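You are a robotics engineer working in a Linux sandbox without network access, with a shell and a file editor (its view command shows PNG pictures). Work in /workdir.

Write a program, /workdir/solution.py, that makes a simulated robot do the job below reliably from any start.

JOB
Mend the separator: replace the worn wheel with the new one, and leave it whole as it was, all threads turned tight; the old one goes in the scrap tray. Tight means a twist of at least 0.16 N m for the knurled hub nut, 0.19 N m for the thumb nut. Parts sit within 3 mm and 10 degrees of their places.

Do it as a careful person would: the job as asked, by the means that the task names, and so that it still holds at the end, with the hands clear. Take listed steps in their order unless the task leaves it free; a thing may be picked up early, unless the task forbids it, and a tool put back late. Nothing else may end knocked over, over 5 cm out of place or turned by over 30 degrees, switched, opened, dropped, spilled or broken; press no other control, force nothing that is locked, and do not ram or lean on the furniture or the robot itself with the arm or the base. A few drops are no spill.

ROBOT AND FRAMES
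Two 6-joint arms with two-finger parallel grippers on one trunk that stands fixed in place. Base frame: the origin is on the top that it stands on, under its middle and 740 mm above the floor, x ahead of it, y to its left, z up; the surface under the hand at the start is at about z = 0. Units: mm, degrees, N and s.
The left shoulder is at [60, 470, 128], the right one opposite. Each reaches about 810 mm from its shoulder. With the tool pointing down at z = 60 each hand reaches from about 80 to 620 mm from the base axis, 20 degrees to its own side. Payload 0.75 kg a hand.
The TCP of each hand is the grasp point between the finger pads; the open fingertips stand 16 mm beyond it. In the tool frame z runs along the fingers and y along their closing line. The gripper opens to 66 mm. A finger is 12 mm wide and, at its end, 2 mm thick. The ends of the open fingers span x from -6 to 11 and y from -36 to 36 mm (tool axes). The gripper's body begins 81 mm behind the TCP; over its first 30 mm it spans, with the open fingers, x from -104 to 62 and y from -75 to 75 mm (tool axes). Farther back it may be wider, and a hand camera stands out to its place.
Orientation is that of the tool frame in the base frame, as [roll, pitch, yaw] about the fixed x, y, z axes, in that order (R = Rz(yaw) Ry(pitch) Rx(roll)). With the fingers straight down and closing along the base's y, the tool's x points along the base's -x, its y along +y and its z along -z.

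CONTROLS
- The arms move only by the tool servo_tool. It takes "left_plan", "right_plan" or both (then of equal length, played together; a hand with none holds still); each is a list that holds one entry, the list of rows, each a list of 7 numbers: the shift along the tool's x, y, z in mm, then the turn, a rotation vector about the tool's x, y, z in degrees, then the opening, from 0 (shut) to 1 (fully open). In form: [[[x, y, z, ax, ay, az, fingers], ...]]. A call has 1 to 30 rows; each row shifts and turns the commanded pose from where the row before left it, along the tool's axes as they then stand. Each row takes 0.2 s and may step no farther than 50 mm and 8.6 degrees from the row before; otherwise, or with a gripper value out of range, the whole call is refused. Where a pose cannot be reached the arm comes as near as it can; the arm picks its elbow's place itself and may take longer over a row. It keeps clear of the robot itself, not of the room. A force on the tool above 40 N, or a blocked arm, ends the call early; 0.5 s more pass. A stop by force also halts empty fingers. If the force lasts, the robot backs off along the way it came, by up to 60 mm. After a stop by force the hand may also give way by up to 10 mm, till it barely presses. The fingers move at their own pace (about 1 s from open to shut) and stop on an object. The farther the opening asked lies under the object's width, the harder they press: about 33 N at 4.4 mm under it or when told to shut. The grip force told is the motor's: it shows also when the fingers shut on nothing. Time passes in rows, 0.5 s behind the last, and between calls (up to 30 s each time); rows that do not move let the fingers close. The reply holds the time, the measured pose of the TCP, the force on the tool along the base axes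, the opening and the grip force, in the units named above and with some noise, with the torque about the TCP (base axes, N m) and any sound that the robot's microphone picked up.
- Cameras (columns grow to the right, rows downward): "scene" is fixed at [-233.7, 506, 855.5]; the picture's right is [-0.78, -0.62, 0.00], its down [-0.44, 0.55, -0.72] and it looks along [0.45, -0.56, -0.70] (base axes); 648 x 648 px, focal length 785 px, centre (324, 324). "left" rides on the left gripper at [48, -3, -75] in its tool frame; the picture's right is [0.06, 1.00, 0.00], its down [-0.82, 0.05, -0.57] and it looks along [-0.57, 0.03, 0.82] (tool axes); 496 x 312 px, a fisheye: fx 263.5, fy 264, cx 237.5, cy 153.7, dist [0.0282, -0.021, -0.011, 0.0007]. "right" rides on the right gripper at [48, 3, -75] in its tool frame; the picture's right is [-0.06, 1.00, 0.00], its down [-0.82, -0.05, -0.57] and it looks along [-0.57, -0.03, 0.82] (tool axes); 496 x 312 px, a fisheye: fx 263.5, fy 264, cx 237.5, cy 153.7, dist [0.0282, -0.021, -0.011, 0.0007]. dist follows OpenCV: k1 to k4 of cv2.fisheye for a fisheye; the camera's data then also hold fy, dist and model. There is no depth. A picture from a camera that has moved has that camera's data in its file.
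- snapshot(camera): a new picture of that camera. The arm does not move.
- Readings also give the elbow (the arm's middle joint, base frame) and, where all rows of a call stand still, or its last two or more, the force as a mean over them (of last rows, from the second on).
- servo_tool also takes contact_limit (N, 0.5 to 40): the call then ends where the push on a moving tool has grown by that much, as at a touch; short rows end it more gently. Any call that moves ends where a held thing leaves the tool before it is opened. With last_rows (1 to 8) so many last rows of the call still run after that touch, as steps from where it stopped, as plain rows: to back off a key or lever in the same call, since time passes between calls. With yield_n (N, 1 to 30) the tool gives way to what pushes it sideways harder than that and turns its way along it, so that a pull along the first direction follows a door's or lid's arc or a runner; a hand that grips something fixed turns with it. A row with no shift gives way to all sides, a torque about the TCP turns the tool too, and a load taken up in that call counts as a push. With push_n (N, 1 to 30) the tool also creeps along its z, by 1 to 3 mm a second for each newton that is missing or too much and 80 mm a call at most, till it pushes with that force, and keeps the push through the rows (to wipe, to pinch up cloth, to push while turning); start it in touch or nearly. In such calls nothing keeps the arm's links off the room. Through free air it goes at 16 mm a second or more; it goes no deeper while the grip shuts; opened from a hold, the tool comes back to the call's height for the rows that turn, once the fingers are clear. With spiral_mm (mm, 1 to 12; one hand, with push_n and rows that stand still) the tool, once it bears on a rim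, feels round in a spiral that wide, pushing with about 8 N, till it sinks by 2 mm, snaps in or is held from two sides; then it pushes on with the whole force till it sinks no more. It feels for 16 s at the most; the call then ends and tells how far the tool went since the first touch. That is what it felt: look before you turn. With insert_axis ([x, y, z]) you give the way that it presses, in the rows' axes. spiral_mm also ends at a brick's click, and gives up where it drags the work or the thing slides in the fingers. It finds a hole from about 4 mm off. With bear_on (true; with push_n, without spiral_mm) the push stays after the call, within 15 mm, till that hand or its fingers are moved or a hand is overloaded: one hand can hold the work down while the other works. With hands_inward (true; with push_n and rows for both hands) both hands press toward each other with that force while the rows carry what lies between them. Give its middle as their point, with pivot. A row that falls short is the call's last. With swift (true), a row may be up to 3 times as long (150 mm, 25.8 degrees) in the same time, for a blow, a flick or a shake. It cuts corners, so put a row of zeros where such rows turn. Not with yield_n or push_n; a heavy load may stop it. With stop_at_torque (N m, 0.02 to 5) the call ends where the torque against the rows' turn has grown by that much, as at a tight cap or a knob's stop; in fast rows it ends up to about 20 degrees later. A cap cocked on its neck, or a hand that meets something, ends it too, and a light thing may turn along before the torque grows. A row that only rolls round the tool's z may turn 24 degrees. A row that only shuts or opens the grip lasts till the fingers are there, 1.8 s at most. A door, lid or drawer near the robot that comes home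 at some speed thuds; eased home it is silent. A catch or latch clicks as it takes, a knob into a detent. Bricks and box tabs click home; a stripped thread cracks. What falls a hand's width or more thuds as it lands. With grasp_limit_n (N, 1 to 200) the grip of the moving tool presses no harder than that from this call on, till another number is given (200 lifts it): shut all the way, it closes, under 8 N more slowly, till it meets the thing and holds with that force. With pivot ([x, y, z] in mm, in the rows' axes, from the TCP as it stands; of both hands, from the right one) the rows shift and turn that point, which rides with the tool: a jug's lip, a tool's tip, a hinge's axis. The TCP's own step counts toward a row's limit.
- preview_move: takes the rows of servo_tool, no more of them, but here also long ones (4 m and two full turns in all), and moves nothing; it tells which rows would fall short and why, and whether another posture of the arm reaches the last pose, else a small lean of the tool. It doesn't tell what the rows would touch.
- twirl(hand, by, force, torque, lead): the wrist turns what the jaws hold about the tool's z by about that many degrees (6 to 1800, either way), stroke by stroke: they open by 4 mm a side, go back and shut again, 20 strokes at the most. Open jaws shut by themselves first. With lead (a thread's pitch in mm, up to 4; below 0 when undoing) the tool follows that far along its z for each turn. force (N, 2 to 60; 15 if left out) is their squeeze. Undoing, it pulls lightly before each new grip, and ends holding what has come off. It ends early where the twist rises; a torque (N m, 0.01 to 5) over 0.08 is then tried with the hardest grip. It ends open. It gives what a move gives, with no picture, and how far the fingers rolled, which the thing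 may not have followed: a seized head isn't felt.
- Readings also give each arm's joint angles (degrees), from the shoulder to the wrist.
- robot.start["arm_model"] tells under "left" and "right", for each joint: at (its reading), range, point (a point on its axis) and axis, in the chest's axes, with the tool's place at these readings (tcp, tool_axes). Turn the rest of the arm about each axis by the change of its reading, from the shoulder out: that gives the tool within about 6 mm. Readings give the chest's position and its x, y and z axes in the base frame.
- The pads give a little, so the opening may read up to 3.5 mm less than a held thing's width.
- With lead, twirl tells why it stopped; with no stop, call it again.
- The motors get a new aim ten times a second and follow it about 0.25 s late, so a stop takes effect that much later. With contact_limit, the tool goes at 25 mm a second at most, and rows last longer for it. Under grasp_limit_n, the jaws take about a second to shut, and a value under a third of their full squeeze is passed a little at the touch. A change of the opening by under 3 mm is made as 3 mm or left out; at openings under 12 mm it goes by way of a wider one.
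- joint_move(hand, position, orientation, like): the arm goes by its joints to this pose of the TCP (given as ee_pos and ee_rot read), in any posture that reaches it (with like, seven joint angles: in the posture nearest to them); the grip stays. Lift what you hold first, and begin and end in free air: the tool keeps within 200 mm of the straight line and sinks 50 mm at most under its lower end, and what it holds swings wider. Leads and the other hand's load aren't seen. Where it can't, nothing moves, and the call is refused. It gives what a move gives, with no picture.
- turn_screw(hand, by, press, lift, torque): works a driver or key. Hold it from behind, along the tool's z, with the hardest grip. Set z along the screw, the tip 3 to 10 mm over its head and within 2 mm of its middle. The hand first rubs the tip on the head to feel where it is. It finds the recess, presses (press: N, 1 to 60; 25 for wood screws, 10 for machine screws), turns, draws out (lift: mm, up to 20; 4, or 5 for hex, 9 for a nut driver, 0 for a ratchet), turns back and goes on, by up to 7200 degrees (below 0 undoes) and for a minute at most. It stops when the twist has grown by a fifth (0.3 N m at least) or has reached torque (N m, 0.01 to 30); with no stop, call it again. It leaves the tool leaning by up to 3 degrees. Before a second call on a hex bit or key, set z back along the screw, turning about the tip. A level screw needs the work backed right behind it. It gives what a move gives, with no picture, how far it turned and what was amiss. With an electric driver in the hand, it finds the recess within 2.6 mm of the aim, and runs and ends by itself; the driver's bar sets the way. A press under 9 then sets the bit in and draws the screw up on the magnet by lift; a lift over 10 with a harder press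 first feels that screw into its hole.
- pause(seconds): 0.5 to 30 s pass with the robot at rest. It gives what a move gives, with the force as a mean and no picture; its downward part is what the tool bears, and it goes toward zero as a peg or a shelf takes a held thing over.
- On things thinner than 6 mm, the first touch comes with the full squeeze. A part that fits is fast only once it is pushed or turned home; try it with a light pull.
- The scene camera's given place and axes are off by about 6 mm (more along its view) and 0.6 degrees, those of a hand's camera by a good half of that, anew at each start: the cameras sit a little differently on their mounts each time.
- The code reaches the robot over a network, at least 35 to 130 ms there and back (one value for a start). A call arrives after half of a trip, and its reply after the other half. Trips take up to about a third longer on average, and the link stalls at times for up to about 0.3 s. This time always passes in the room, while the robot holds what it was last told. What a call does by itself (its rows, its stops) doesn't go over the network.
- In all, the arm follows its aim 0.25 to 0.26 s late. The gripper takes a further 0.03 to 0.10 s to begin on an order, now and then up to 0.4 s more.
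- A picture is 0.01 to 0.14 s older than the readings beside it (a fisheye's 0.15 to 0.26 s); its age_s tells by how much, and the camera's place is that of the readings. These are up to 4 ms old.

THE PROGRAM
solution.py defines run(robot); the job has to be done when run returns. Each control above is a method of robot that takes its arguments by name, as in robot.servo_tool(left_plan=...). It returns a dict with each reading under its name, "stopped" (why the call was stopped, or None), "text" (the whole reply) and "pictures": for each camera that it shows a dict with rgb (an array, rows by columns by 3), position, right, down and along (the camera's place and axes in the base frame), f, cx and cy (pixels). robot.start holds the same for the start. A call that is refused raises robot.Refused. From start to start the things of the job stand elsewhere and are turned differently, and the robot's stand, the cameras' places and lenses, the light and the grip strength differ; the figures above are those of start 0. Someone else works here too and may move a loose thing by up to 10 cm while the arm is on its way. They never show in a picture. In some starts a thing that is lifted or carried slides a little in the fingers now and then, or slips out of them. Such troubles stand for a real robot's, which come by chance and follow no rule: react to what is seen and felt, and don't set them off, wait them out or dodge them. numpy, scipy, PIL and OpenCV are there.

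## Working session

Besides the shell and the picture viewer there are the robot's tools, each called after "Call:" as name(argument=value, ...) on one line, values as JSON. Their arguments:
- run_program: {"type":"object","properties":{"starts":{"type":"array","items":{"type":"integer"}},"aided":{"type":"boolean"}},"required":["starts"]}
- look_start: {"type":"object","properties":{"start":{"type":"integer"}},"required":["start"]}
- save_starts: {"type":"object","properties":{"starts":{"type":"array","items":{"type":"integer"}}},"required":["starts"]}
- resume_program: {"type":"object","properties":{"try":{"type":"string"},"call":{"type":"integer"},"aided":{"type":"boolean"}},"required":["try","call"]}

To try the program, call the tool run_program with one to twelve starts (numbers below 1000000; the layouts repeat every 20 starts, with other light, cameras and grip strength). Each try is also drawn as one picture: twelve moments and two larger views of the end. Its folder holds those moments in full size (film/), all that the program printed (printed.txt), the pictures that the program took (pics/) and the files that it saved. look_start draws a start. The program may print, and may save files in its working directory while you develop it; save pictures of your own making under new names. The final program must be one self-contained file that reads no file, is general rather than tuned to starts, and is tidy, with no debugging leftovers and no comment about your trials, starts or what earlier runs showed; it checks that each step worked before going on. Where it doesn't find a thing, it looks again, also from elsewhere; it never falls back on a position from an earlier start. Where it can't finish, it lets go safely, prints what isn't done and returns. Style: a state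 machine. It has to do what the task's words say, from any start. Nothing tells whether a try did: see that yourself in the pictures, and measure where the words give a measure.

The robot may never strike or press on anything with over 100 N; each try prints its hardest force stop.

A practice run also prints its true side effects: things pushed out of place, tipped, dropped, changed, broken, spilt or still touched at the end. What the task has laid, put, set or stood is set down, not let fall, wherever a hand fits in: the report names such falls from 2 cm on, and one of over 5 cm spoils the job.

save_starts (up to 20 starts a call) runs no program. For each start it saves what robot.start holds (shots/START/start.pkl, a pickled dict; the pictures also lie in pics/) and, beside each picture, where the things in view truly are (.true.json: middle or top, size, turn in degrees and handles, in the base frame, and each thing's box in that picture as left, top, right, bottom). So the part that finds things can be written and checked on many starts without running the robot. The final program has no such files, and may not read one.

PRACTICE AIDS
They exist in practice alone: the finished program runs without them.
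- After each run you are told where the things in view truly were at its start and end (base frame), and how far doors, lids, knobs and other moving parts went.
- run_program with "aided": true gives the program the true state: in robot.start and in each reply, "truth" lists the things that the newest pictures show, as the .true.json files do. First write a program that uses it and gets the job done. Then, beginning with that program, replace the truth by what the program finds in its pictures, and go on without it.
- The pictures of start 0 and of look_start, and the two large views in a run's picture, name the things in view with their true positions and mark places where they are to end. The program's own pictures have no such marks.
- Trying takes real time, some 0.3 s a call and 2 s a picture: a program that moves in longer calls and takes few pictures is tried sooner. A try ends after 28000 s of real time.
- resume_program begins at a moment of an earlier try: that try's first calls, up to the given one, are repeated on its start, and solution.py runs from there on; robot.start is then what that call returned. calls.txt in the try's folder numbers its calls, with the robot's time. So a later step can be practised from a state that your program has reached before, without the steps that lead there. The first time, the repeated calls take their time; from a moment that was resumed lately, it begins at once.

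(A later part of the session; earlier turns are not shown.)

```bash
cd /workdir && cat src/h_job.py; cat dev/trace.py dev/hooks.py dev/off.py dev/build.py dev/ed.py
```

```text
# --------------------------------------------------------------------------------------- job

THREAD_TURNS = 6.0                          # a nut leaves its thread after about so many turns
STROKE = 2 * WRIST_LIMIT
TWIST_MARGIN = 0.10                         # nuts are turned this much tighter than they must be
MOST_TROUBLES, MOST_STEPS = 14, 150


class Job:
    """The state machine. Each state is a method, and returns the next one, or None at the end."""

    def __init__(self, robot):
        self.robot, self.bench = robot, Bench(robot)
        self.arm, self.part = self.bench.left, None     # the arm at work, and the part in question
        self.drags = []                     # the wrist's own friction, as read in free turns

    def run(self):
        state, troubles = self.survey, 0
        for _ in range(MOST_STEPS):
            try:
                state = state()
            except (Trouble, self.robot.Refused) as trouble:
                print(f"{state.__name__}: {trouble}")
                troubles += 1
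                state = self.recover
            if state is None or troubles > MOST_TROUBLES:
                break
        self.finish()

    # states

    def survey(self):
        """Calibrate the cameras; find the separator, the scrap tray and the new wheel."""
        bench = self.bench
        for arm in (bench.left, bench.right):
            if not arm.find_fingers(self.robot.start["pictures"][arm.side]):
                bench.withdraw(arm)
                if not arm.find_fingers():
                    raise Trouble(f"the {arm.side} camera doesn't see its fingers")
        bench.find_separator()
        return self.choose

    def choose(self):
        """Pick the next step from where the parts are."""
        bench = self.bench
        if bench.site is None:
            return self.survey
        for part in (bench.tray, *bench.parts):
            if part.where == LOST:
                self.part = part
                return self.find
        self.arm = bench.left
        if bench.wheel.where == LOOSE and bench.guard.where == SEATED:
            if not bench.left.reaches(bench.wheel.grasp(bench.wheel.pose, -60, HOVER), 120):
                bench.ready(bench.right)
        if bench.worn.where == SEATED:
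            self.part = next(part for part in bench.parts[::-1] if part.where == SEATED)
            return self.unscrew if self.part.pitch else self.lift_off
        if bench.worn.where != SCRAPPED:
            self.part = bench.worn
            return self.fetch
        for self.part in (bench.wheel, *bench.stack):
            if self.part.where != SEATED:
                return self.fetch
            if self.part.pitch and not self.part.tight:
                return self.screw_down
        return self.inspect

    def find(self):
        """Look for a thing whose place isn't known: on its seat, if it was there, or on the table."""
        bench, part = self.bench, self.part
        if part.pose is not None and norm(part.pose[:2, 3] - bench.seat(part)[:2, 3]) < 25:
            view = bench.look_at(bench.left, bench.seat(part)[:3, 3], max(part.peg + 55, 165))
            for rise in (0.0, THREAD_TURNS * part.pitch):
                seen = bench.see_seated(view, part, rise)
                if seen is not None and abs(seen - rise) < 2.5:
                    part.where, part.pose = SEATED, shifted(bench.seat(part), (0, 0, rise))
                    return self.choose
        bench.locate(part)
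        return self.choose

    def unscrew(self):
        """Turn a nut back, stroke by stroke, till a light pull lifts it."""
        bench, arm, part = self.bench, self.arm, self.part
        seat, rise = bench.seat(part), THREAD_TURNS * part.pitch
        part.tight = False
        self.approach(part.pose, arm.bearing(seat[:3, 3]) - WRIST_LIMIT)
        for _ in range(13):
            self.regrip(-WRIST_LIMIT)
            arm.roll(STROKE)
            if arm.moment[2] > -0.2:
                self.follow_thread(STROKE)
            if part.pose[2, 3] > seat[2, 3] + 0.85 * rise and self.comes_free():
                return self.draw_off
        raise Trouble(f"the {part.name} doesn't come off")

    def lift_off(self):
        """Take hold of a part that only rests on its seat."""
        part = self.part
        yaw = yaw_of(part.pose) + part.turns[0]
        self.approach(part.pose, yaw)
        self.arm.settle(part.grasp(part.pose, yaw))
        self.close_on_part()
        return self.draw_off

    def draw_off(self):
        """Draw the gripped part up, clear of its stud or spindle."""
        bench, arm, part = self.bench, self.arm, self.part
        self.take_up()
        above = part.grasp(shifted(bench.seat(part), (0, 0, part.peg + 10 - part.seat[2, 3])), yaw_of(arm.pose))
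        arm.move(above, step=5, contact_limit=18)
        if arm.stopped:
            raise Trouble(f"the {part.name} sticks")
        return self.scrap if part is bench.worn else self.park

    def park(self):
        """Stand the held part on a free spot of the table."""
        bench, arm, part = self.bench, self.arm, self.part
        spot = bench.free_spot(arm)
        if not self.set_down(spot):
            bench.unknown.append((Shape().drum(part.shape.radius, 0, 25), spot))
            return self.park
        return self.choose

    def scrap(self):
        """Set the worn wheel down in the scrap tray."""
        bench, arm, part, tray = self.bench, self.arm, self.part, self.bench.tray
        view = bench.look_at(arm, tray.pose[:3, 3], 175, aside=-170)
        tray.pose = bench.sight(arm, view, tray, tray.pose, 20)
        if tray.pose is None:
            tray.where = LOST
            bench.locate(tray)
        spot = shifted(tray.pose, (0, 0, TRAY_FLOOR))
        yaw = bench.grasp_for(arm, part, spot, yaw_of(spot) + np.array(ANY_TURN))
        if yaw is None:
            raise Trouble("the hand has no room at the scrap tray")
        if not self.set_down(upright(spot[:3, 3], yaw - yaw_of(arm.pose) + yaw_of(arm.load_pose))):
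            return self.scrap
        if part.where == LOOSE:
            view = bench.look_at(arm, tray.pose[:3, 3], 175)
            seen = bench.sight(arm, view, tray, tray.pose, 20)
            if seen is None:
                tray.where = LOST
            elif (np.abs(carry(inverse(seen), part.pose[:3, 3])[:2]) < (32, 47)).all():
                part.where = SCRAPPED
        return self.choose

    def fetch(self):
        """Look at a part from just above, and pick it up."""
        bench, part = self.bench, self.part
        arm, yaw = bench.left, bench.fitting_grasp(part, part.pose)
        direct = yaw is not None
        for other in () if direct else (bench.left, bench.right):
            arm = other
            yaws = arm.bearing(part.pose[:3, 3]) + np.array(ANY_TURN)
            yaw = bench.grasp_for(arm, part, part.pose, yaws, 14)
            yaw = bench.grasp_for(arm, part, part.pose, yaws, 3) if yaw is None else yaw
            if yaw is not None:
                break
        if yaw is None:
            raise Trouble(f"no hand gets at the {part.name}")
        self.arm = bench.ready(arm)
        arm.grip = (part.width + 16) / FULL_OPEN
        bench.travel(arm, part.grasp(part.pose, yaw, HOVER), rest=2)
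        seen = bench.sight(arm, arm.view(), part, part.pose, 22)
        if seen is None:
            part.where = LOST
            return self.choose
        change, part.pose = difference(seen, part.pose), seen
        if norm(change[:2]) > 8 or abs(change[5]) > 8:
            return self.fetch
        yaw += change[5] if part.period else 0
        arm.grip = (part.width + 12) / FULL_OPEN
        arm.move(part.grasp(seen, yaw, 20))
        arm.lower(part.grasp(seen, yaw), 0, limit=9)
        if arm.place[2] > seen[2, 3] + part.hold + 4:
            part.where = LOST
            raise Trouble(f"the fingers met something above the {part.name}")
        arm.settle(part.grasp(seen, yaw))
        self.close_on_part()
        self.take_up()
        arm.move(shifted(arm.pose, (0, 0, 30)), step=12)
        if not direct:
            return self.park
        return self.scrap if part is bench.worn else self.put_on

    def put_on(self):
        """Thread the held part over its stud or spindle, and lower it as far as it goes."""
        bench, arm, part = self.bench, self.arm, self.part
        seat = bench.seat(part)
        hand = arm.bearing(seat[:3, 3]) + WRIST_LIMIT if part.pitch else yaw_of(seat)
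        yaw = yaw_of(seat) if part.period else hand - yaw_of(arm.pose) + yaw_of(arm.load_pose)

        def tool(height):
            return upright((*seat[:2, 3], height), yaw) @ inverse(arm.offset)

        bench.travel(arm, tool(part.peg + 16), rest=1)
        slid, tipped = bench.see_grip(arm)
        if slid > 5 or tipped > 5 or (part.pitch and norm(arm.offset[:2, 3]) > 2.2):
            print(f"the {part.name} sits badly in the fingers")
            return self.park
        floor = seat[2, 3] + THREAD_TURNS * part.pitch
        arm.move(tool(part.peg + 3), step=8)
        arm.settle(tool(part.peg + 2.5), within=0.5)
        arm.lower(tool(floor - 3), tool(floor + 1.5)[2, 3])
        if arm.load_pose[2, 3] > part.peg - 1.2:
            arm.play([np.zeros(6)] * 2, push_n=8, spiral_mm=3)
            arm.lower(tool(floor - 3), tool(floor + 1.5)[2, 3])
        if part.pitch:
            return self.start_thread
        if part is bench.wheel and arm.load_pose[2, 3] > floor + 2:
            self.find_pin(floor)
        if arm.load_pose[2, 3] > floor + 2:
            raise Trouble(f"the {part.name} stops {arm.load_pose[2, 3] - floor:.1f} mm above its seat")
        self.let_go(seat)
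        return self.check_seated

    def start_thread(self):
        """Give a nut its first turn under a light push, and try it with a pull."""
        arm, part = self.arm, self.part
        arm.nudge((0, 0, -3))
        arm.roll(-WRIST_LIMIT - arm.wrist(arm.pose), step=16, pressing=True, stop_at_torque=0.15)
        cocked = arm.stopped
        if cocked:
            arm.roll(WRIST_LIMIT - arm.wrist(arm.pose), step=16)
        else:
            arm.nudge((0, 0, 2))
        if self.comes_free():
            raise Trouble(f"the {part.name} hasn't taken its thread")
        part.where, arm.load = SEATED, None
        part.pose = shifted(self.bench.seat(part), (0, 0, (THREAD_TURNS - 0.9) * part.pitch))
        return self.screw_down

    def screw_down(self):
        """Run a nut down with a light grip till the twist rises; then turn it tight."""
        arm, part = self.arm, self.part
        if norm(arm.place - part.grasp(part.pose, 0)[:3, 3]) > 8:
            self.approach(part.pose, arm.bearing(part.pose[:3, 3]) + WRIST_LIMIT)
        for _ in range(11):
            self.regrip(WRIST_LIMIT, force=14)
            arm.roll(-STROKE, step=20, stop_at_torque=0.1)
            self.follow_thread(arm.wrist(arm.pose) - WRIST_LIMIT)
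            if (arm.stopped or arm.moment[2] > self.drag() + 0.1) and self.tighten():
                part.tight = True
                self.let_go(self.bench.seat(part))
                return self.check_seated
        raise Trouble(f"the {part.name} doesn't get tight")

    def check_seated(self):
        """See from above that the part just put on sits on its seat."""
        bench, part = self.bench, self.part
        rise = bench.see_seated(self.arm.view(), part)
        if rise is None or abs(rise) > 2.5:
            rise = bench.see_seated(bench.look_at(self.arm, part.pose[:3, 3], 185), part)
        if rise is None or abs(rise) > 2.5:
            print(f"the {part.name} isn't seen on its seat")
            return self.unscrew if part.pitch else self.lift_off
        return self.choose

    def inspect(self):
        """A last look at the whole: the separator, and the worn wheel in the tray."""
        bench, arm = self.bench, self.arm
        view = bench.look_at(arm, bench.site[:3, 3] - (20, 0, 0), 195)
        for part in bench.stack[2:]:
            rise = bench.see_seated(view, part)
            if rise is None or abs(rise) > 3:
                print(f"the {part.name} can't be made out on its seat")
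        view = bench.look_at(arm, bench.tray.pose[:3, 3], 175)
        if bench.sight(arm, view, bench.worn, bench.worn.pose, 45) is None:
            bench.worn.where = LOST
            return self.choose
        return None

    def recover(self):
        """After a trouble: go straight up, and carry on with what the hand still holds."""
        arm = self.arm
        if not arm.load and arm.grip == 0:
            arm.open(arm.opening + 12, grasp_limit_n=200)
        above = arm.within_reach(np.r_[arm.place[:2], max(arm.place[2], min(arm.place[2] + 70, 175))])
        arm.move(hand_down(above, yaw_of(arm.pose)), step=6)
        if not arm.load:
            return self.choose
        self.part = arm.load
        return self.park

    def finish(self):
        """Set down what is still held, take the hands clear, and tell what isn't done."""
        bench = self.bench
        for arm in (bench.left, bench.right):
            try:
                if arm.load:
                    self.arm, self.part = arm, arm.load
                    self.park()
                if not arm.load and arm.grip == 0:
                    arm.open(arm.opening + 12)
                bench.withdraw(arm)
            except (Trouble, self.robot.Refused) as trouble:
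                print(f"finish: {trouble}")
        undone = [] if bench.worn.where == SCRAPPED else ["the worn wheel isn't in the scrap tray"]
        for part in (bench.wheel, *bench.stack):
            if part.where != SEATED:
                undone.append(f"the {part.name} isn't on its seat")
            elif part.pitch and not part.tight and bench.worn.where != SEATED:
                undone.append(f"the {part.name} isn't tight")
        print("Not done: " + "; ".join(undone) + "." if undone else "The separator is mended.")

    # moves that several states share

    def approach(self, placed, yaw):
        """Bring the open fingers down round the part on its seat."""
        arm, part = self.arm, self.part
        arm.grip = (part.width + 12) / FULL_OPEN
        self.bench.travel(arm, part.grasp(placed, yaw, 22))
        arm.lower(part.grasp(placed, yaw), 0, limit=10)
        if arm.place[2] > placed[2, 3] + part.hold + 4:
            raise Trouble(f"the fingers met something above the {part.name}")

    def close_on_part(self, force=200):
        self.arm.shut(force)
        if not self.arm.grips(self.part):
            self.part.where, self.part.tight = LOST, False
            raise Trouble(f"the fingers missed the {self.part.name}")

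    def take_up(self):
        """Note that the gripped part now goes with the hand."""
        arm, part = self.arm, self.part
        arm.load, part.where = part, HELD
        arm.offset = inverse(part.grasp(part.pose, yaw_of(arm.pose))) @ part.pose
        arm.offset[::2, 3] = carry(inverse(arm.pose), part.pose[:3, 3])[::2]

    def let_go(self, seat):
        arm, part = self.arm, self.part
        arm.open(part.width + 12, grasp_limit_n=200)
        part.where, part.pose = SEATED, seat
        arm.move(part.grasp(seat, yaw_of(arm.pose), 40), step=15, rest=1)

    def set_down(self, spot):
        """Lower the held part onto a spot, let go and look at it. False if something is in the way."""
        bench, arm, part = self.bench, self.arm, self.part

        def tool(above):
            return shifted(spot, (0, 0, above)) @ inverse(arm.offset)

        bench.travel(arm, tool(32 if spot[2, 3] > 1 else 20), rest=1)
        if bench.see_grip(arm)[1] > 12:
            arm.offset = inverse(part.grasp(arm.load_pose, yaw_of(arm.pose))) @ upright(
                arm.load_pose[:3, 3], yaw_of(arm.load_pose))
        arm.lower(tool(-9), tool(3)[2, 3])
        if arm.load_pose[2, 3] > spot[2, 3] + 9:
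            arm.move(tool(50), step=12)
            return False
        placed = arm.load_pose
        arm.open(part.width + 14)
        part.where, part.pose = LOOSE, upright((*placed[:2, 3], spot[2, 3]), yaw_of(placed))
        arm.move(part.grasp(part.pose, yaw_of(arm.pose), HOVER), step=15, rest=1)
        seen = bench.sight(arm, arm.view(), part, part.pose, 15)
        if seen is None:
            part.where = LOST
        else:
            part.pose = seen
        return True

    def regrip(self, wrist, force=200):
        """Let go of the nut, turn the wrist to this angle, and take the nut again."""
        arm, part = self.arm, self.part
        if arm.grip == 0:
            arm.open(part.width + 11)
        turn = wrist - arm.wrist(arm.pose)
        if abs(turn) > 5:
            arm.roll(turn)
        if abs(turn) > 90:
            self.drags.append(-arm.moment[2] * np.sign(turn))
        arm.settle(part.grasp(part.pose, yaw_of(arm.pose)), within=1.2, height=1.5, tries=4)
        self.close_on_part(force)

    def drag(self):
        return max(float(np.mean(self.drags)), 0.03) if self.drags else 0.08

    def follow_thread(self, turn):
        """Note how far a nut has risen, or sunk, by a turn."""
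        part = self.part
        floor = part.seat[2, 3]
        part.pose = part.pose.copy()
        part.pose[2, 3] = np.clip(part.pose[2, 3] + part.pitch * turn / 360, floor,
                                  floor + THREAD_TURNS * part.pitch)

    def comes_free(self):
        """Pull lightly at the gripped nut; whether it came up."""
        arm = self.arm
        start, pulled = arm.place[2], 0.0
        for pull in (4.5, 2.0, 2.0, 2.0):
            arm.nudge((0, 0, pull))
            pulled += pull
            if arm.place[2] > start + 2.5:
                return True
            if arm.force[2] < -10:
                break
        arm.nudge((0, 0, -pulled), step=6)
        return False

    def find_pin(self, floor):
        """Turn the wheel to and fro on the drive pin, under a light push, till it sinks over it."""
        arm = self.arm
        arm.nudge((0, 0, -3))
        for turn in (5, -10, 17, -24):
            arm.roll(turn, step=1.5, pressing=True)
            if arm.load_pose[2, 3] < PIN_TOP - 1.2:
                break
        arm.lower(shifted(arm.pose, (0, 0, floor - 3 - arm.load_pose[2, 3])), 0)

    def tighten(self):
        """Turn the nut in small steps with the full grip; whether the twist reached its goal."""
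        arm, part = self.arm, self.part
        goal = part.twist + TWIST_MARGIN + self.drag()
        self.regrip(arm.wrist(arm.pose) if arm.wrist(arm.pose) > -40 else 60)
        turned = 0.0
        while turned < 110:
            step = float(np.clip((goal - arm.moment[2]) / 0.025, 2.5, 8))
            arm.roll(-step, step=4, rest=2)
            turned += step
            if arm.moment[2] > goal:
                arm.play([np.zeros(6)] * 3)
                if arm.moment[2] > goal - 0.03:
                    return True
        return False


def run(robot):
    Job(robot).run()

# ---- dev tracing
def _fmt(a): return np.array2string(np.asarray(a),precision=1,suppress_small=True,separator=',').replace(' ','')
def _truth(robot,part):
    key={'hub nut':'knurled hub nut'}.get(part.name,'thumb nut' if 'thumb' in part.name else part.name)
    return ' '.join(f"T{_fmt(t['centre'][:2])}z{t['foot_top_z'][0]:.0f}y{t['yaw']:.0f}t{t['tilt']}" for t in (robot.truth or []) if t['name']==key and 'centre' in t)
def _state(job):
    b=job.bench
    return dict(site=b.site,parts=[(p.where,p.pose,p.tight) for p in (*b.parts,b.tray)],drags=job.drags,arm=job.arm.side,part=job.part and job.part.name,
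        arms={a.side:dict({k:getattr(a,k) for k in('values','covariance','calibrated','grip','offset','command','joints','opening','force','moment')},load=a.load and a.load.name) for a in(b.left,b.right)})
def _restore(job,s):
    b=job.bench; b.site=s['site']; job.drags=s['drags']; names={p.name:p for p in (*b.parts,b.tray)}
    for p,v in zip((*b.parts,b.tray),s['parts']): p.where,p.pose,p.tight=v
    for a in(b.left,b.right):
        a.__dict__.update(s['arms'][a.side]); a.load=names.get(a.load)
    job.arm=getattr(b,s['arm']); job.part=names.get(s['part'])
STATES='survey find unscrew lift_off draw_off park scrap fetch put_on start_thread screw_down check_seated inspect recover finish'.split()
def _wrap_state(name):
    f=getattr(Job,name)
    def g(self):
        r=self.robot
        print(f'== {name} [{self.part and self.part.name}] call {r.n} t {r.t:.0f}',flush=True)
        os.makedirs('states',exist_ok=True); pickle.dump((name,_state(self)),open(f'states/{r.n}_{name}.pkl','wb'))
        return f(self)
    g.__name__=name; setattr(Job,name,g)
for _n in dir(Job):
    if _n in STATES or _n in globals().get('MORE_STATES',()): _wrap_state(_n)
def _after(cls,name,say):
    f=getattr(cls,name)
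    def g(self,*a,**k):
        out=f(self,*a,**k); s=say(self,out,*a,**k)
        if s: print('   '+s,flush=True)
        return out
    setattr(cls,name,g)
_last={}
def _fit_say(v,out,shape,guess,spread,*a,**k):
    _last['fit']=f'sup {out[1]:.2f} d{_fmt(difference(out[0],guess))}'; _last.setdefault('all',[]).append(_last['fit']); _last['v']=(v,shape,out[0])
def _pic(tag,robot):
    if 'v' in _last:
        v,shape,P=_last.pop('v'); os.makedirs('seen',exist_ok=True); cv2.imwrite(f'seen/{robot.n:03}_{tag}.jpg',overlay(v.picture,v.lens,v.near([(shape,P)]))[...,::-1])
    return ' | '.join(_last.pop('all',[]))
_after(View,'fit',_fit_say)
_after(Bench,'sight',lambda b,out,arm,view,part,guess,reach,*a,**k:f"sight {arm.side} {part.name} -> {None if out is None else _fmt(np.r_[out[:3,3],yaw_of(out)])} {_truth(b.robot,part)} {_pic('sight',b.robot)}")
_after(Bench,'see_seated',lambda b,out,view,part,*a,**k:f"seated {part.name} -> {out} {_truth(b.robot,part)} {_pic('seated',b.robot)}")
_after(Bench,'see_grip',lambda b,out,arm:f"grip {_fmt(out)} off {_fmt(arm.offset[:3,3])} at {_fmt(np.r_[arm.load_pose[:3,3],yaw_of(arm.load_pose)])} {_truth(b.robot,arm.load)} {_pic('grip',b.robot)}")
_after(Bench,'calibrate',lambda b,out,arm,guess:f"calibrate {arm.side} {out} {_fmt(arm.values)} {_truth(b.robot,b.guard)}")
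def _rd(a):
    T=a.pose; s=f"[{a.robot.n}] tcp {_fmt(T[:3,3])} w {a.wrist(T):.0f} op {a.opening} F {_fmt(a.force)} Mz {a.moment[2]:.2f}"
    if a.load: s+=f' load {_fmt(a.load_pose[:3,3])}'
    return s+(' STOP' if a.stopped else '')
_after(Arm,'lower',lambda a,out,t,*x,**k:f"lower {_rd(a)} err {_fmt(difference(a.pose,t))}")
_after(Arm,'nudge',lambda a,out,s,*x,**k:f"nudge {_fmt(s)} {_rd(a)}")
_after(Arm,'roll',lambda a,out,s,*x,**k:f"roll {s:.0f} {_rd(a)}" if a.grip==0 else None)
_after(Arm,'shut',lambda a,out,*x,**k:f"shut {_rd(a)} sq {a.robot.last[a.side+'_finger_force']}")
_after(Arm,'settle',lambda a,out,t,within=.7,*x,**k:f"settle [{a.robot.n}] err {_fmt(difference(a.pose,t))}" if within<1 else None)
_after(Arm,'play',lambda a,out,*x,**k:f"spiral {_rd(a)}" if 'spiral_mm' in k else None)
def run(robot):
    robot=Recorder(robot); resume=globals().get('RESUME')
    if resume:
        folder,n,name=resume; now=robot.start; robot.start=pickle.load(open(f'/workdir/runs/{folder}/start.pkl','rb')); robot.n=n
    pickle.dump(robot.start,open('start.pkl','wb'))
    job=Job(robot)
    if resume:
        _restore(job,pickle.load(open(f'/workdir/runs/{folder}/states/{n}_{name}.pkl','rb'))[1]); job.survey=getattr(job,name)
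    job.run(); print('drags',_fmt(np.array(job.drags)*100),'END t',robot.t,'cpu',round(time.process_time()))
MOST_TROUBLES=2

# ---- dev hooks
import pickle, os, time, sys
np.set_printoptions(precision=2,suppress=True,linewidth=200)
class Recorder:
    def __init__(s,robot):
        s.robot=robot; s.start=robot.start; s.Refused=robot.Refused; s.n=0; s.f=open('log.pkl','wb'); pickle.dump(('start',{},robot.start),s.f); s.truth=robot.start.get('truth'); s.t=0; s.last=robot.start
    def __getattr__(s,name):
        def call(**kw):
            r=getattr(s.robot,name)(**kw); s.n+=1; pickle.dump((name,kw,r),s.f); s.f.flush()
            if r.get('truth'): s.truth=r['truth']
            if 't' in r: s.t=r['t']; s.last=r
            extra=[l for l in r['text'].split('\n') if not l.startswith(('left_','right_','chest','t:','taken','stops so far','left joints allow','right joints allow','hardest press'))]
            if extra and not (r['stopped'] and 'asked' in r['stopped']): print('   [%d %s]'%(s.n,name),(r['stopped'] or ' | '.join(extra))[:300])
            return r
        return call
def overlay(picture,lens,things,scale=2):
    img=cv2.resize((255*np.clip(picture.rgb/230,0,1)**.8).astype(np.uint8),None,fx=scale,fy=scale,interpolation=cv2.INTER_CUBIC)
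    for i in range(len(things)):
        for p in seen_edges(picture,lens,things,i)[1]:
            cv2.circle(img,tuple(np.round(((p+.5)*scale-.5)*16).astype(int)),14,[(0,255,0),(255,0,255),(255,255,0),(0,255,255)][i%4],-1,cv2.LINE_AA,4)
    return img
def save_img(name,img): cv2.imwrite(name,img[...,::-1])
def read_log(path):
    out=[]
    with open(path,'rb') as f:
        while True:
            try: out.append(pickle.load(f))
            except EOFError: return out
import sys,glob,pickle; sys.path.insert(0,'/workdir/dev')
from lib import *
class Fake:
    Refused=Exception
    def __init__(s,start): s.start=start
_logs={}
def log(run):
    if run not in _logs:
        _logs.clear(); _logs[run]=read_log(f'/workdir/runs/{run}/log.pkl')
    return _logs[run]
def states(run):
    return sorted((int(f.split('/')[-1].split('_')[0]),f) for f in glob.glob(f'/workdir/runs/{run}/states/*.pkl'))
def bench_at(run,n,after=False):
    """Bench with the state saved last before call n (or first after), arms at the readings of call n."""
    L=log(run); b=Bench(Fake(pickle.load(open(f'/workdir/runs/{run}/start.pkl','rb'))))
    S=states(run); f=[f for k,f in S if k>=n][0] if after else [f for k,f in S if k<n][-1]
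    s=pickle.load(open(f,'rb'))[1]; b.site=s['site']; names={p.name:p for p in (*b.parts,b.tray)}
    for p,v in zip((*b.parts,b.tray),s['parts']): p.where,p.pose,p.tight=v[:3]
    m=n
    while 'left_ee_pos' not in L[m][2]: m-=1
    for a in (b.left,b.right):
        a.__dict__.update(s['arms'][a.side]); a.load=names.get(a.load); a.take(dict(stopped=None,text='',**{k:v for k,v in L[m][2].items() if k not in('stopped','text')}))
    return b
def view_at(run,n,after=False):
    b=bench_at(run,n,after); r=log(run)[n][2]; side=list(r['pictures'])[0]; d=r['pictures'][side]
    if side=='scene': return b,None,View(Picture(d),Lens(d),camera_pose(d))
    arm=getattr(b,side); return b,arm,arm.view(d)
def snaps(run): return [n for n,(name,kw,r) in enumerate(log(run)) if name=='snapshot']
def rectify(view,frame,half,z=0,res=6):
    """Picture of the plane at height z of a frame; x up, y left."""
    a=np.arange(half,-half,-1/res); X,Y=np.meshgrid(a,a,indexing='ij'); P=carry(view.to_camera@frame,np.stack([X,Y,0*X+z],-1))
    px=view.lens.project(P).astype(np.float32); img=cv2.remap(view.picture.rgb,px,None,cv2.INTER_CUBIC)
    return (255*np.clip(img/230,0,1)**.8).astype(np.uint8)
def tile(imgs,cols):
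    h=max(i.shape[0] for i in imgs); w=max(i.shape[1] for i in imgs); rows=-(-len(imgs)//cols); out=np.zeros((h*rows,w*cols,3),np.uint8)
    for k,i in enumerate(imgs): out[k//cols*h:k//cols*h+i.shape[0],k%cols*w:k%cols*w+i.shape[1]]=i
    return out
import sys,glob
files=sorted(glob.glob('/workdir/src/*.py'))
lib=''.join(open(f).read() for f in files)
open('/workdir/dev/lib.py','w').write(lib+open('/workdir/dev/hooks.py').read())
if len(sys.argv)>1 and sys.argv[1]=='lib': sys.exit()
out=lib
if len(sys.argv)>1: out+=open('/workdir/dev/hooks.py').read()+''.join(open(f).read() for f in sys.argv[1:])
open('/workdir/solution.py','w').write(out.rstrip()+'\n')
def sub(p,*pairs):
    p='/workdir/'+p; s=open(p).read()
    for a,b in pairs:
        assert s.count(a)==1,(p,a,s.count(a)); s=s.replace(a,b)
    open(p,'w').write(s)
def between(p,a,b,new):
    p='/workdir/'+p; s=open(p).read(); assert s.count(a)==1,(a,s.count(a)); i=s.index(a); j=s.index(b,i) if b else len(s)
    open(p,'w').write(s[:i]+new+s[j:])
```

```bash
cd /workdir && ls runs/011_start4 && cut -c1-210 runs/011_start4/printed.txt | sed -n 1,150p
```

```text
calls.txt
film
film.png
log.pkl
pics
printed.txt
seen
solution.py
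start.pkl
states
== survey [None] call 0 t 0
   calibrate left True [-0.,-0.,-0.2,-0.8,2.6,-2.1,0.1,0.,-0.2,-0.,-0.,0.1,0.8,5.1,0.3,0.2,-0.2,0.3,0.3,-0.5,323.8,61.3,0.4] T[330.,60.]z112y-90t0
== find [scrap tray] call 11 t 27
   sight left scrap tray -> [332.,320.9,2.5,0.5] T[340.,320.]z0y-90t0 sup 0.93 d[0.7,-1.,2.5,-0.3,-0.7,0.5]
== find [new wheel] call 13 t 34
   calibrate right True [0.1,-0.2,0.2,2.1,-0.2,-2.4,-0.3,0.,-0.5,0.1,-0.1,-2.1,2.2,4.,-0.,-0.,-0.1,0.3,0.,-0.4,324.9,62.5,0.6] T[330.,60.]z112y-90t0
   sight right new wheel -> [311.2,-175.6,-0.2,-82.9] T[315.,-177.]z0y-176t0 sup 0.23 d[0.5,-1.6,-0.2,0.,0.1,0.1] | sup 0.67 d[2.,-2.3,-0.1,0.2,0.,-1.] | sup 0.77 d[-0.1,-0.5,-0.2,-0.4,0.,4.] | sup 0.87 d[0.1,-
== unscrew [left thumb nut] call 26 t 61
   lower [30] tcp [323.2,114.2,138.8] w -165 op 36.9 F [0.8,0.,-0.3] Mz -0.02 err [0.2,0.5,-0.7,0.3,-0.3,-0.1]
   shut [31] tcp [323.1,113.6,138.5] w -165 op 24.6 F [-0.3,0.4,4.6] Mz 0.01 sq 33.2
   roll 330 [32] tcp [323.5,114.1,139.1] w 164 op 24.3 F [0.3,0.9,7.6] Mz -0.03
   shut [38] tcp [322.3,114.6,140.2] w -164 op 24.6 F [0.8,-2.8,-0.5] Mz -0.03 sq 33.1
   roll 330 [39] tcp [323.,115.1,141.3] w 165 op 24.6 F [0.8,-2.1,2.] Mz -0.06
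   shut [44] tcp [322.9,114.1,142.3] w -164 op 24.6 F [-1.5,3.8,0.4] Mz -0.01 sq 33.1
   roll 330 [45] tcp [323.5,114.3,142.9] w 165 op 24.3 F [-2.1,4.4,5.1] Mz -0.06
   shut [49] tcp [323.4,113.9,140.6] w -165 op 24.3 F [1.6,-4.,0.3] Mz -0.02 sq 32.7
   roll 330 [50] tcp [323.7,113.8,141.3] w 164 op 24.3 F [2.,-3.2,0.7] Mz -0.05
   shut [54] tcp [324.,113.,142.6] w -165 op 24.3 F [0.3,-0.9,0.8] Mz 0.04 sq 32.8
   roll 330 [55] tcp [323.8,112.9,143.6] w 164 op 24.3 F [1.1,0.3,-0.8] Mz -0.03
   shut [60] tcp [324.2,113.1,144.8] w -164 op 24.3 F [0.6,0.,5.9] Mz -0.05 sq 33.3
   roll 330 [61] tcp [323.7,113.,145.7] w 165 op 24.3 F [0.6,0.3,5.9] Mz -0.04
   nudge [0.,0.,4.5] [62] tcp [323.7,112.9,145.7] w 166 op 24.3 F [2.9,-2.7,-2.1] Mz -0.07
   nudge [0.,0.,2.] [63] tcp [323.7,112.9,145.7] w 166 op 24.3 F [2.5,-2.1,-3.3] Mz -0.06
   nudge [0.,0.,2.] [64] tcp [323.7,112.9,145.7] w 166 op 24.3 F [3.1,-2.9,-5.2] Mz -0.06
   nudge [0.,0.,2.] [65] tcp [323.7,112.9,145.8] w 166 op 24.3 F [3.,-3.,-7.7] Mz -0.06
   nudge [0.,0.,-10.5] [66] tcp [323.7,112.9,145.6] w 166 op 24.3 F [1.8,0.,8.7] Mz -0.05
   shut [71] tcp [324.,113.3,146.] w -164 op 24.3 F [-0.6,0.2,-2.7] Mz -0.04 sq 32.9
   roll 330 [72] tcp [324.,112.8,148.] w 166 op 24.3 F [-1.6,2.1,-1.9] Mz -0.01
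   nudge [0.,0.,4.5] [73] tcp [324.6,112.2,150.2] w 166 op 24.3 F [-0.3,0.,-0.8] Mz 0.01
   nudge [0.,0.,2.] [74] tcp [324.1,112.6,151.] w 166 op 24.3 F [0.6,1.,-1.] Mz -0.02
== draw_off [left thumb nut] call 74 t 154
== park [left thumb nut] call 75 t 155
   grip [0.4,1.2] off [0.3,-0.1,22.9] at [206.8,101.3,24.5,158.5] T[213.,100.]z25y-139t1 T[330.,8.]z117y-90t0 sup 0.95 d[-0.2,1.4,5.,1.2,0.3,0.]
   lower [79] tcp [204.4,100.8,22.5] w -21 op 24.3 F [-0.1,1.4,-0.2] Mz -0.01 load [204.4,100.7,-0.4] STOP err [0.5,-0.7,8.6,0.1,-0.,-0.1]
   sight left left thumb nut -> [204.9,100.5,0.,157.8] T[210.,99.]z0y-139t0 T[330.,8.]z117y-90t0 sup 0.88 d[0.5,-0.2,0.,-0.1,-0.,-0.]
== unscrew [right thumb nut] call 82 t 174
   lower [84] tcp [325.7,8.7,134.6] w -165 op 39.3 F [2.4,-4.4,0.8] Mz 0.01 err [2.,-1.,-4.9,0.2,0.2,-0.1]
   shut [87] tcp [324.5,9.4,141.2] w -165 op 24.0 F [-1.6,2.7,-0.5] Mz -0.03 sq 33.0
   roll 330 [88] tcp [324.2,8.9,141.9] w 164 op 24.0 F [1.2,-1.4,1.3] Mz -0.06
   shut [95] tcp [323.1,10.6,139.9] w -164 op 24.3 F [-1.1,2.6,-1.] Mz 0.05 sq 33.2
   roll 330 [96] tcp [323.9,10.8,140.9] w 165 op 24.3 F [-1.8,3.5,0.2] Mz -0.07
   shut [99] tcp [324.4,9.3,141.8] w -164 op 24.0 F [0.9,-2.2,0.4] Mz 0.02 sq 33.0
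   roll 330 [100] tcp [324.1,9.3,142.7] w 165 op 24.0 F [0.5,-0.1,-0.3] Mz -0.04
   shut [107] tcp [322.6,11.2,139.7] w -164 op 24.3 F [-1.2,0.8,0.3] Mz -0.04 sq 32.9
   roll 330 [108] tcp [323.6,11.7,140.6] w 165 op 24.3 F [-1.5,1.4,4.5] Mz -0.03
   shut [115] tcp [324.8,8.9,143.9] w -164 op 24.3 F [0.1,2.4,0.6] Mz 0.00 sq 33.1
   roll 330 [116] tcp [324.3,8.4,144.8] w 165 op 24.0 F [-0.6,3.5,1.2] Mz -0.04
   shut [121] tcp [324.6,8.8,144.6] w -164 op 24.3 F [-0.9,0.2,0.9] Mz -0.03 sq 33.4
   roll 330 [122] tcp [324.2,8.7,145.4] w 165 op 24.3 F [-1.,0.4,5.2] Mz -0.07
   nudge [0.,0.,4.5] [123] tcp [324.1,8.7,145.4] w 165 op 24.3 F [0.2,-1.6,-3.1] Mz -0.05
   nudge [0.,0.,2.] [124] tcp [324.1,8.8,145.4] w 165 op 24.3 F [-1.5,1.8,-9.] Mz -0.04
   nudge [0.,0.,2.] [125] tcp [324.,8.8,145.5] w 165 op 24.3 F [-0.7,0.4,-10.] Mz -0.04
   nudge [0.,0.,2.] [126] tcp [324.1,8.7,145.5] w 165 op 24.3 F [-0.3,0.,-11.7] Mz -0.06
   nudge [0.,0.,-10.5] [127] tcp [324.1,8.7,145.4] w 165 op 24.3 F [0.,-1.9,4.6] Mz -0.06
   shut [134] tcp [324.4,9.1,144.9] w -164 op 24.3 F [2.3,-2.8,0.4] Mz 0.01 sq 33.0
   roll 330 [135] tcp [323.6,9.6,147.5] w 166 op 24.3 F [2.5,-1.2,-0.7] Mz -0.05
   nudge [0.,0.,4.5] [136] tcp [323.1,10.7,150.8] w 166 op 24.3 F [-0.1,1.2,-1.5] Mz -0.03
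== draw_off [right thumb nut] call 136 t 265
== park [right thumb nut] call 137 t 266
   grip [0.9,1.6] off [-0.1,-0.1,21.6] at [205.1,158.9,24.6,165.4] T[210.,99.]z0y-139t0 T[211.,158.]z25y-137t1 sup 0.95 d[-0.1,-1.5,6.2,1.6,0.1,0.]
   lower [141] tcp [203.3,158.7,21.2] w -25 op 24.3 F [1.,-0.8,0.5] Mz -0.02 load [203.2,158.1,-0.5] STOP err [-0.6,-3.2,8.5,0.,-0.1,-0.]
   sight left right thumb nut -> [202.9,158.4,-0.3,164.7] T[210.,99.]z0y-139t0 T[209.,157.]z0y-138t0 sup 0.97 d[-0.4,-0.7,-0.3,-0.1,-0.,-0.]
== lift_off [wheel guard] call 144 t 280
   lower [146] tcp [328.,60.4,141.] w 58 op 29.1 F [1.9,-2.9,0.5] Mz 0.05 err [1.6,-0.9,-2.5,0.1,0.1,0.4]
   settle [150] err [0.6,-0.3,0.1,-0.,-0.1,-0.]
   shut [151] tcp [328.,61.6,144.] w 57 op 16.2 F [1.2,-1.6,0.9] Mz -0.02 sq 33.2
== draw_off [wheel guard] call 151 t 292
== park [wheel guard] call 152 t 294
   grip [0.1,0.3] off [3.9,-0.2,31.6] at [148.3,40.7,22.9,45.2] T[154.,41.]z23y-45t1 sup 0.76 d[0.5,0.1,0.9,-0.2,0.4,0.1] | sup 0.73 d[0.4,0.2,0.5,-0.2,-0.3,0.1]
   lower [155] tcp [148.1,45.5,30.5] w 123 op 16.2 F [0.6,-0.3,-0.7] Mz -0.05 load [145.5,42.8,-1.1] STOP err [1.5,1.4,7.9,0.2,-0.4,0.2]
   sight left wheel guard -> [145.4,43.,-0.9,45.2] T[151.,43.]z0y-45t0 sup 1.00 d[-0.1,0.2,-0.9,0.,-0.3,-0.]
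== unscrew [hub nut] call 158 t 304
   lower [161] tcp [321.8,62.3,99.9] w -165 op 41.4 F [0.8,0.4,0.9] Mz 0.04 err [-1.6,0.6,-4.1,0.4,0.7,-0.1]
   shut [165] tcp [324.2,61.2,106.1] w -165 op 28.2 F [0.,0.4,0.6] Mz 0.01 sq 33.1
   roll 330 [166] tcp [324.1,61.1,107.4] w 164 op 28.2 F [-0.1,0.9,-0.3] Mz -0.07
   shut [170] tcp [324.4,60.9,104.4] w -164 op 28.2 F [1.8,0.3,4.3] Mz 0.03 sq 32.7
   roll 330 [171] tcp [324.3,61.1,105.3] w 165 op 28.2 F [0.8,1.5,6.7] Mz -0.06
   shut [177] tcp [323.2,62.3,107.7] w -164 op 28.5 F [3.,-2.8,-0.2] Mz -0.04 sq 33.0
   roll 330 [178] tcp [323.7,62.7,108.9] w 166 op 28.5 F [0.6,-1.2,-0.5] Mz -0.02
   shut [182] tcp [323.2,62.4,108.1] w -164 op 28.5 F [-1.7,4.4,-0.7] Mz -0.05 sq 33.3
   roll 330 [183] tcp [324.1,62.8,109.2] w 165 op 28.2 F [-3.,5.5,6.2] Mz -0.07
   shut [187] tcp [323.5,62.,107.6] w -165 op 28.2 F [2.4,-1.7,0.7] Mz -0.06 sq 32.6
   roll 330 [188] tcp [323.6,62.,108.8] w 165 op 28.2 F [2.,-2.,0.] Mz -0.02
   shut [194] tcp [323.9,61.5,108.9] w -164 op 28.2 F [1.9,-3.1,0.9] Mz 0.01 sq 33.1
   roll 330 [195] tcp [324.,61.5,109.8] w 165 op 28.2 F [1.2,-1.9,-0.6] Mz -0.06
   nudge [0.,0.,4.5] [196] tcp [324.,61.5,109.9] w 166 op 28.2 F [2.6,-4.6,-6.5] Mz -0.04
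   nudge [0.,0.,2.] [197] tcp [324.,61.5,109.9] w 166 op 28.2 F [3.8,-6.1,-7.9] Mz -0.07
   nudge [0.,0.,2.] [198] tcp [323.9,61.5,110.] w 166 op 28.2 F [4.3,-6.3,-11.2] Mz -0.06
   nudge [0.,0.,-8.5] [199] tcp [324.,61.5,109.9] w 166 op 28.2 F [2.1,-2.8,-0.1] Mz -0.06
   shut [202] tcp [323.3,62.,111.5] w -165 op 28.2 F [1.5,-2.9,0.] Mz 0.06 sq 33.0
   roll 330 [203] tcp [324.,62.2,112.3] w 165 op 28.2 F [1.4,-2.4,0.7] Mz -0.07
   nudge [0.,0.,4.5] [204] tcp [323.5,62.7,112.5] w 165 op 28.2 F [2.,-2.1,-1.7] Mz -0.03
   nudge [0.,0.,2.] [205] tcp [323.6,62.6,113.3] w 165 op 28.2 F [0.8,-3.,-2.8] Mz -0.04
   nudge [0.,0.,2.] [206] tcp [322.7,63.9,114.4] w 165 op 28.2 F [-0.3,-0.2,-1.7] Mz -0.05
   nudge [0.,0.,2.] [207] tcp [322.6,64.2,116.6] w 165 op 28.2 F [-0.1,0.1,-1.6] Mz 0.01
== draw_off [hub nut] call 207 t 394
== park [hub nut] call 208 t 395
   grip [0.5,1.6] off [1.5,0.2,20.5] at [262.8,197.5,25.8,117.8] T[268.,196.]z26y179t1 sup 0.69 d[-1.3,-1.4,5.5,1.,-1.3,-0.]
   lower [212] tcp [260.7,196.4,20.4] w -81 op 28.2 F [1.1,-2.1,0.5] Mz 0.00 load [261.6,196.9,-0.2] STOP err [-2.4,-4.3,8.8,-0.2,-0.4,0.]
   sight left hub nut -> [260.6,196.6,-0.5,117.4] T[267.,196.]z0y178t0 sup 0.91 d[-0.,-0.4,-0.5,0.1,-0.1,0.]
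== lift_off [spacer collar] call 215 t 412
   lower [217] tcp [326.7,61.5,87.6] w 58 op 37.2 F [0.1,-0.5,0.1] Mz -0.01 err [0.4,0.1,-3.4,0.3,-0.,0.2]
   settle [221] err [0.3,-0.6,-0.8,0.,-0.,-0.1]
   shut [222] tcp [326.9,61.,90.7] w 57 op 23.7 F [1.3,-1.9,0.5] Mz 0.00 sq 32.5
== draw_off [spacer collar] call 222 t 426
== park [spacer collar] call 223 t 428
   grip [0.3,0.1] off [2.9,0.,18.7] at [206.1,220.3,23.9,0.2] T[213.,220.]z25y-90t1 sup 0.53 d[0.3,-0.,0.1,-0.1,-2.7,0.] | sup 0.59 d[0.2,0.,-0.,-0.1,-0.1,-0.]
   lower [226] tcp [208.,220.6,17.6] w 59 op 23.7 F [0.1,-0.3,3.8] Mz 0.01 load [205.1,220.5,-1.1] STOP err [1.2,-0.6,7.9,-0.4,-0.1,-0.1]
   sight left spacer collar -> [204.9,220.8,-0.6,-0.] T[212.,220.]z0y-90t0 sup 0.89 d[0.7,0.2,-0.6,-0.1,-0.2,-0.]
== lift_off [worn wheel] call 229 t 437
   lower [232] tcp [325.,59.,79.1] w -3 op 41.7 F [-0.1,0.1,-0.7] Mz 0.00 err [-0.1,-0.1,0.1,0.4,0.2,-0.2]
   settle [232] err [-0.1,-0.1,0.1,0.4,0.2,-0.2]
   shut [233] tcp [326.1,58.1,79.] w -3 op 28.5 F [0.2,-1.4,-0.1] Mz -0.02 sq 33.1
== draw_off [worn wheel] call 233 t 446
draw_off: the worn wheel sticks
== recover [worn wheel] call 234 t 448
== park [worn wheel] call 235 t 451
   grip [0.3,1.1] off [2.6,0.1,29.3] at [230.6,-62.4,23.7,-29.2] T[235.,-63.]z23y-114t2 sup 0.79 d[0.2,-1.5,-0.4,-1.3,-0.9,0.1] | sup 0.81 d[0.1,-1.3,-0.2,-0.9,-0.6,0.]
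   lower [238] tcp [228.2,-61.6,29.9] w -17 op 27.3 F [-1.7,5.1,-2.9] Mz 0.03 load [228.2,-58.5,0.7] STOP err [4.1,0.1,9.7,0.2,-0.6,0.5]
   sight left worn wheel -> [228.3,-58.4,0.1,-29.5] T[233.,-60.]z0y-114t0 sup 0.88 d[0.1,0.1,0.1,-0.4,-0.2,-0.]
== fetch [worn wheel] call 241 t 460
   sight left worn wheel -> [228.2,-58.8,-0.4,-29.5] T[233.,-60.]z0y-114t0 sup 0.86 d[-0.1,-0.4,-0.4,-0.1,-0.4,0.]
   lower [245] tcp [224.4,-61.5,28.6] w -17 op 41.4 F [0.4,-0.4,1.2] Mz 0.04 err [-3.8,-0.2,-0.1,0.,0.2,-0.2]
   settle [251] err [-1.3,1.7,-0.1,0.5,0.,-0.1]
   shut [252] tcp [227.6,-59.8,29.4] w -17 op 27.3 F [-1.7,3.3,0.4] Mz -0.03 sq 33.5
== scrap [worn wheel] call 253 t 474
   sight left scrap tray -> [330.9,318.8,3.3,0.4] T[340.,320.]z0y-90t0 sup 0.77 d[-1.1,-2.2,0.8,-0.1,-0.3,-0.1]
   grip [0.1,0.4] off [1.4,0.,29.1] at [328.6,320.,39.9,61.5] T[336.,319.]z39y-22t1 sup 0.68 d[-0.8,0.1,1.1,0.9,-0.6,0.1] | sup 0.70 d[-0.7,0.,0.6,0.3,-0.3,0.]
   lower [258] tcp [330.7,319.4,33.5] w 29 op 27.3 F [1.8,0.7,3.1] Mz -0.03 load [329.3,319.1,4.3] STOP err [-1.8,0.5,6.,-0.3,-0.2,-0.2]
   sight left worn wheel -> [328.3,319.,6.2,60.3] T[336.,318.]z4y-23t0 sup 0.82 d[0.5,-0.1,-1.2,-0.7,0.1,0.]
   sight left scrap tray -> [331.7,321.1,2.7,0.5] T[340.,320.]z0y-90t0 sup 0.92 d[0.8,-1.5,-0.6,-0.2,-0.5,0.]
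== fetch [new wheel] call 263 t 491
   sight right new wheel -> [311.7,-174.2,-0.8,-85.1] T[315.,-177.]z0y-176t0 sup 0.82 d[0.6,-0.1,-0.5,0.2,-0.4,-2.2] | sup 0.81 d[0.,0.,-0.1,0.,-0.1,-0.]
   lower [268] tcp [314.2,-172.9,27.9] w -2 op 42.0 F [0.3,0.7,2.1] Mz 0.04 err [0.8,-0.6,-0.3,0.1,-0.4,-0.3]
   settle [272] err [0.3,-0.3,0.2,-0.,-0.1,0.4]
   shut [273] tcp [313.5,-172.3,28.6] w -2 op 29.4 F [1.3,2.6,-0.1] Mz 0.01 sq 32.7
== park [new wheel] call 274 t 509
   grip [0.4,0.3] off [1.9,-0.,29.4] at [226.2,-63.2,18.1,-177.5] T[230.,-65.]z18y92t1 sup 0.68 d[0.7,-0.7,-0.5,-0.8,-1.1,-0.] | sup 0.62 d[0.5,-0.6,-0.,-0.2,-0.2,-0.1]
   lower [277] tcp [228.5,-59.9,29.5] w -113 op 29.4 F [0.5,-0.3,1.5] Mz 0.01 load [227.3,-58.6,0.1] STOP err [3.3,0.2,9.1,-0.1,-0.5,-0.3]
   sight right new wheel -> [227.2,-59.1,-0.5,-178.1] T[231.,-61.]z0y91t0 sup 0.80 d[1.3,-0.5,-0.5,-0.6,-0.3,0.1] | sup 0.81 d[0.,-0.,-0.1,-0.1,-0.1,0.1]
== fetch [new wheel] call 280 t 518
   sight left new wheel -> [226.3,-60.2,-1.9,-178.5] T[231.,-61.]z0y91t0 sup 0.76 d[-0.9,-1.1,-1.2,-0.6,0.2,-0.4] | sup 0.77 d[-0.,-0.,-0.1,-0.2,0.1,-0.1]
   lower [286] tcp [226.2,-63.9,26.9] w -46 op 42.0 F [1.7,-2.9,5.4] Mz -0.02 err [1.1,-1.5,-0.2,-0.5,-0.3,0.1]
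   settle [290] err [-0.1,0.7,-0.1,0.1,0.1,-0.]
   shut [291] tcp [225.,-61.7,27.] w -46 op 28.5 F [1.3,-1.9,0.2] Mz -0.03 sq 32.9
== put_on [new wheel] call 292 t 542
   grip [0.,0.7] off [1.8,0.,29.] at [323.5,61.2,106.3,-6.5] T[329.,59.]z107y-96t1 sup 0.76 d[0.,0.1,-0.1,0.7,-0.7,-0.6] | sup 0.76 d[0.,0.1,-0.1,0.5,-0.5,-0.6]
   settle [302] err [-0.,-1.6,-0.7,-0.3,-0.,0.1]
   lower [304] tcp [325.6,60.4,120.7] w 124 op 27.3 F [-0.3,1.8,-3.3] Mz 0.04 load [324.9,58.,91.8] STOP err [0.8,-2.8,44.7,-1.,-0.4,0.]
   [305 servo_tool] stopped in row 2 (left hand): it sank and bears again, or is held from two sides; the commanded pose is now the measured one
```

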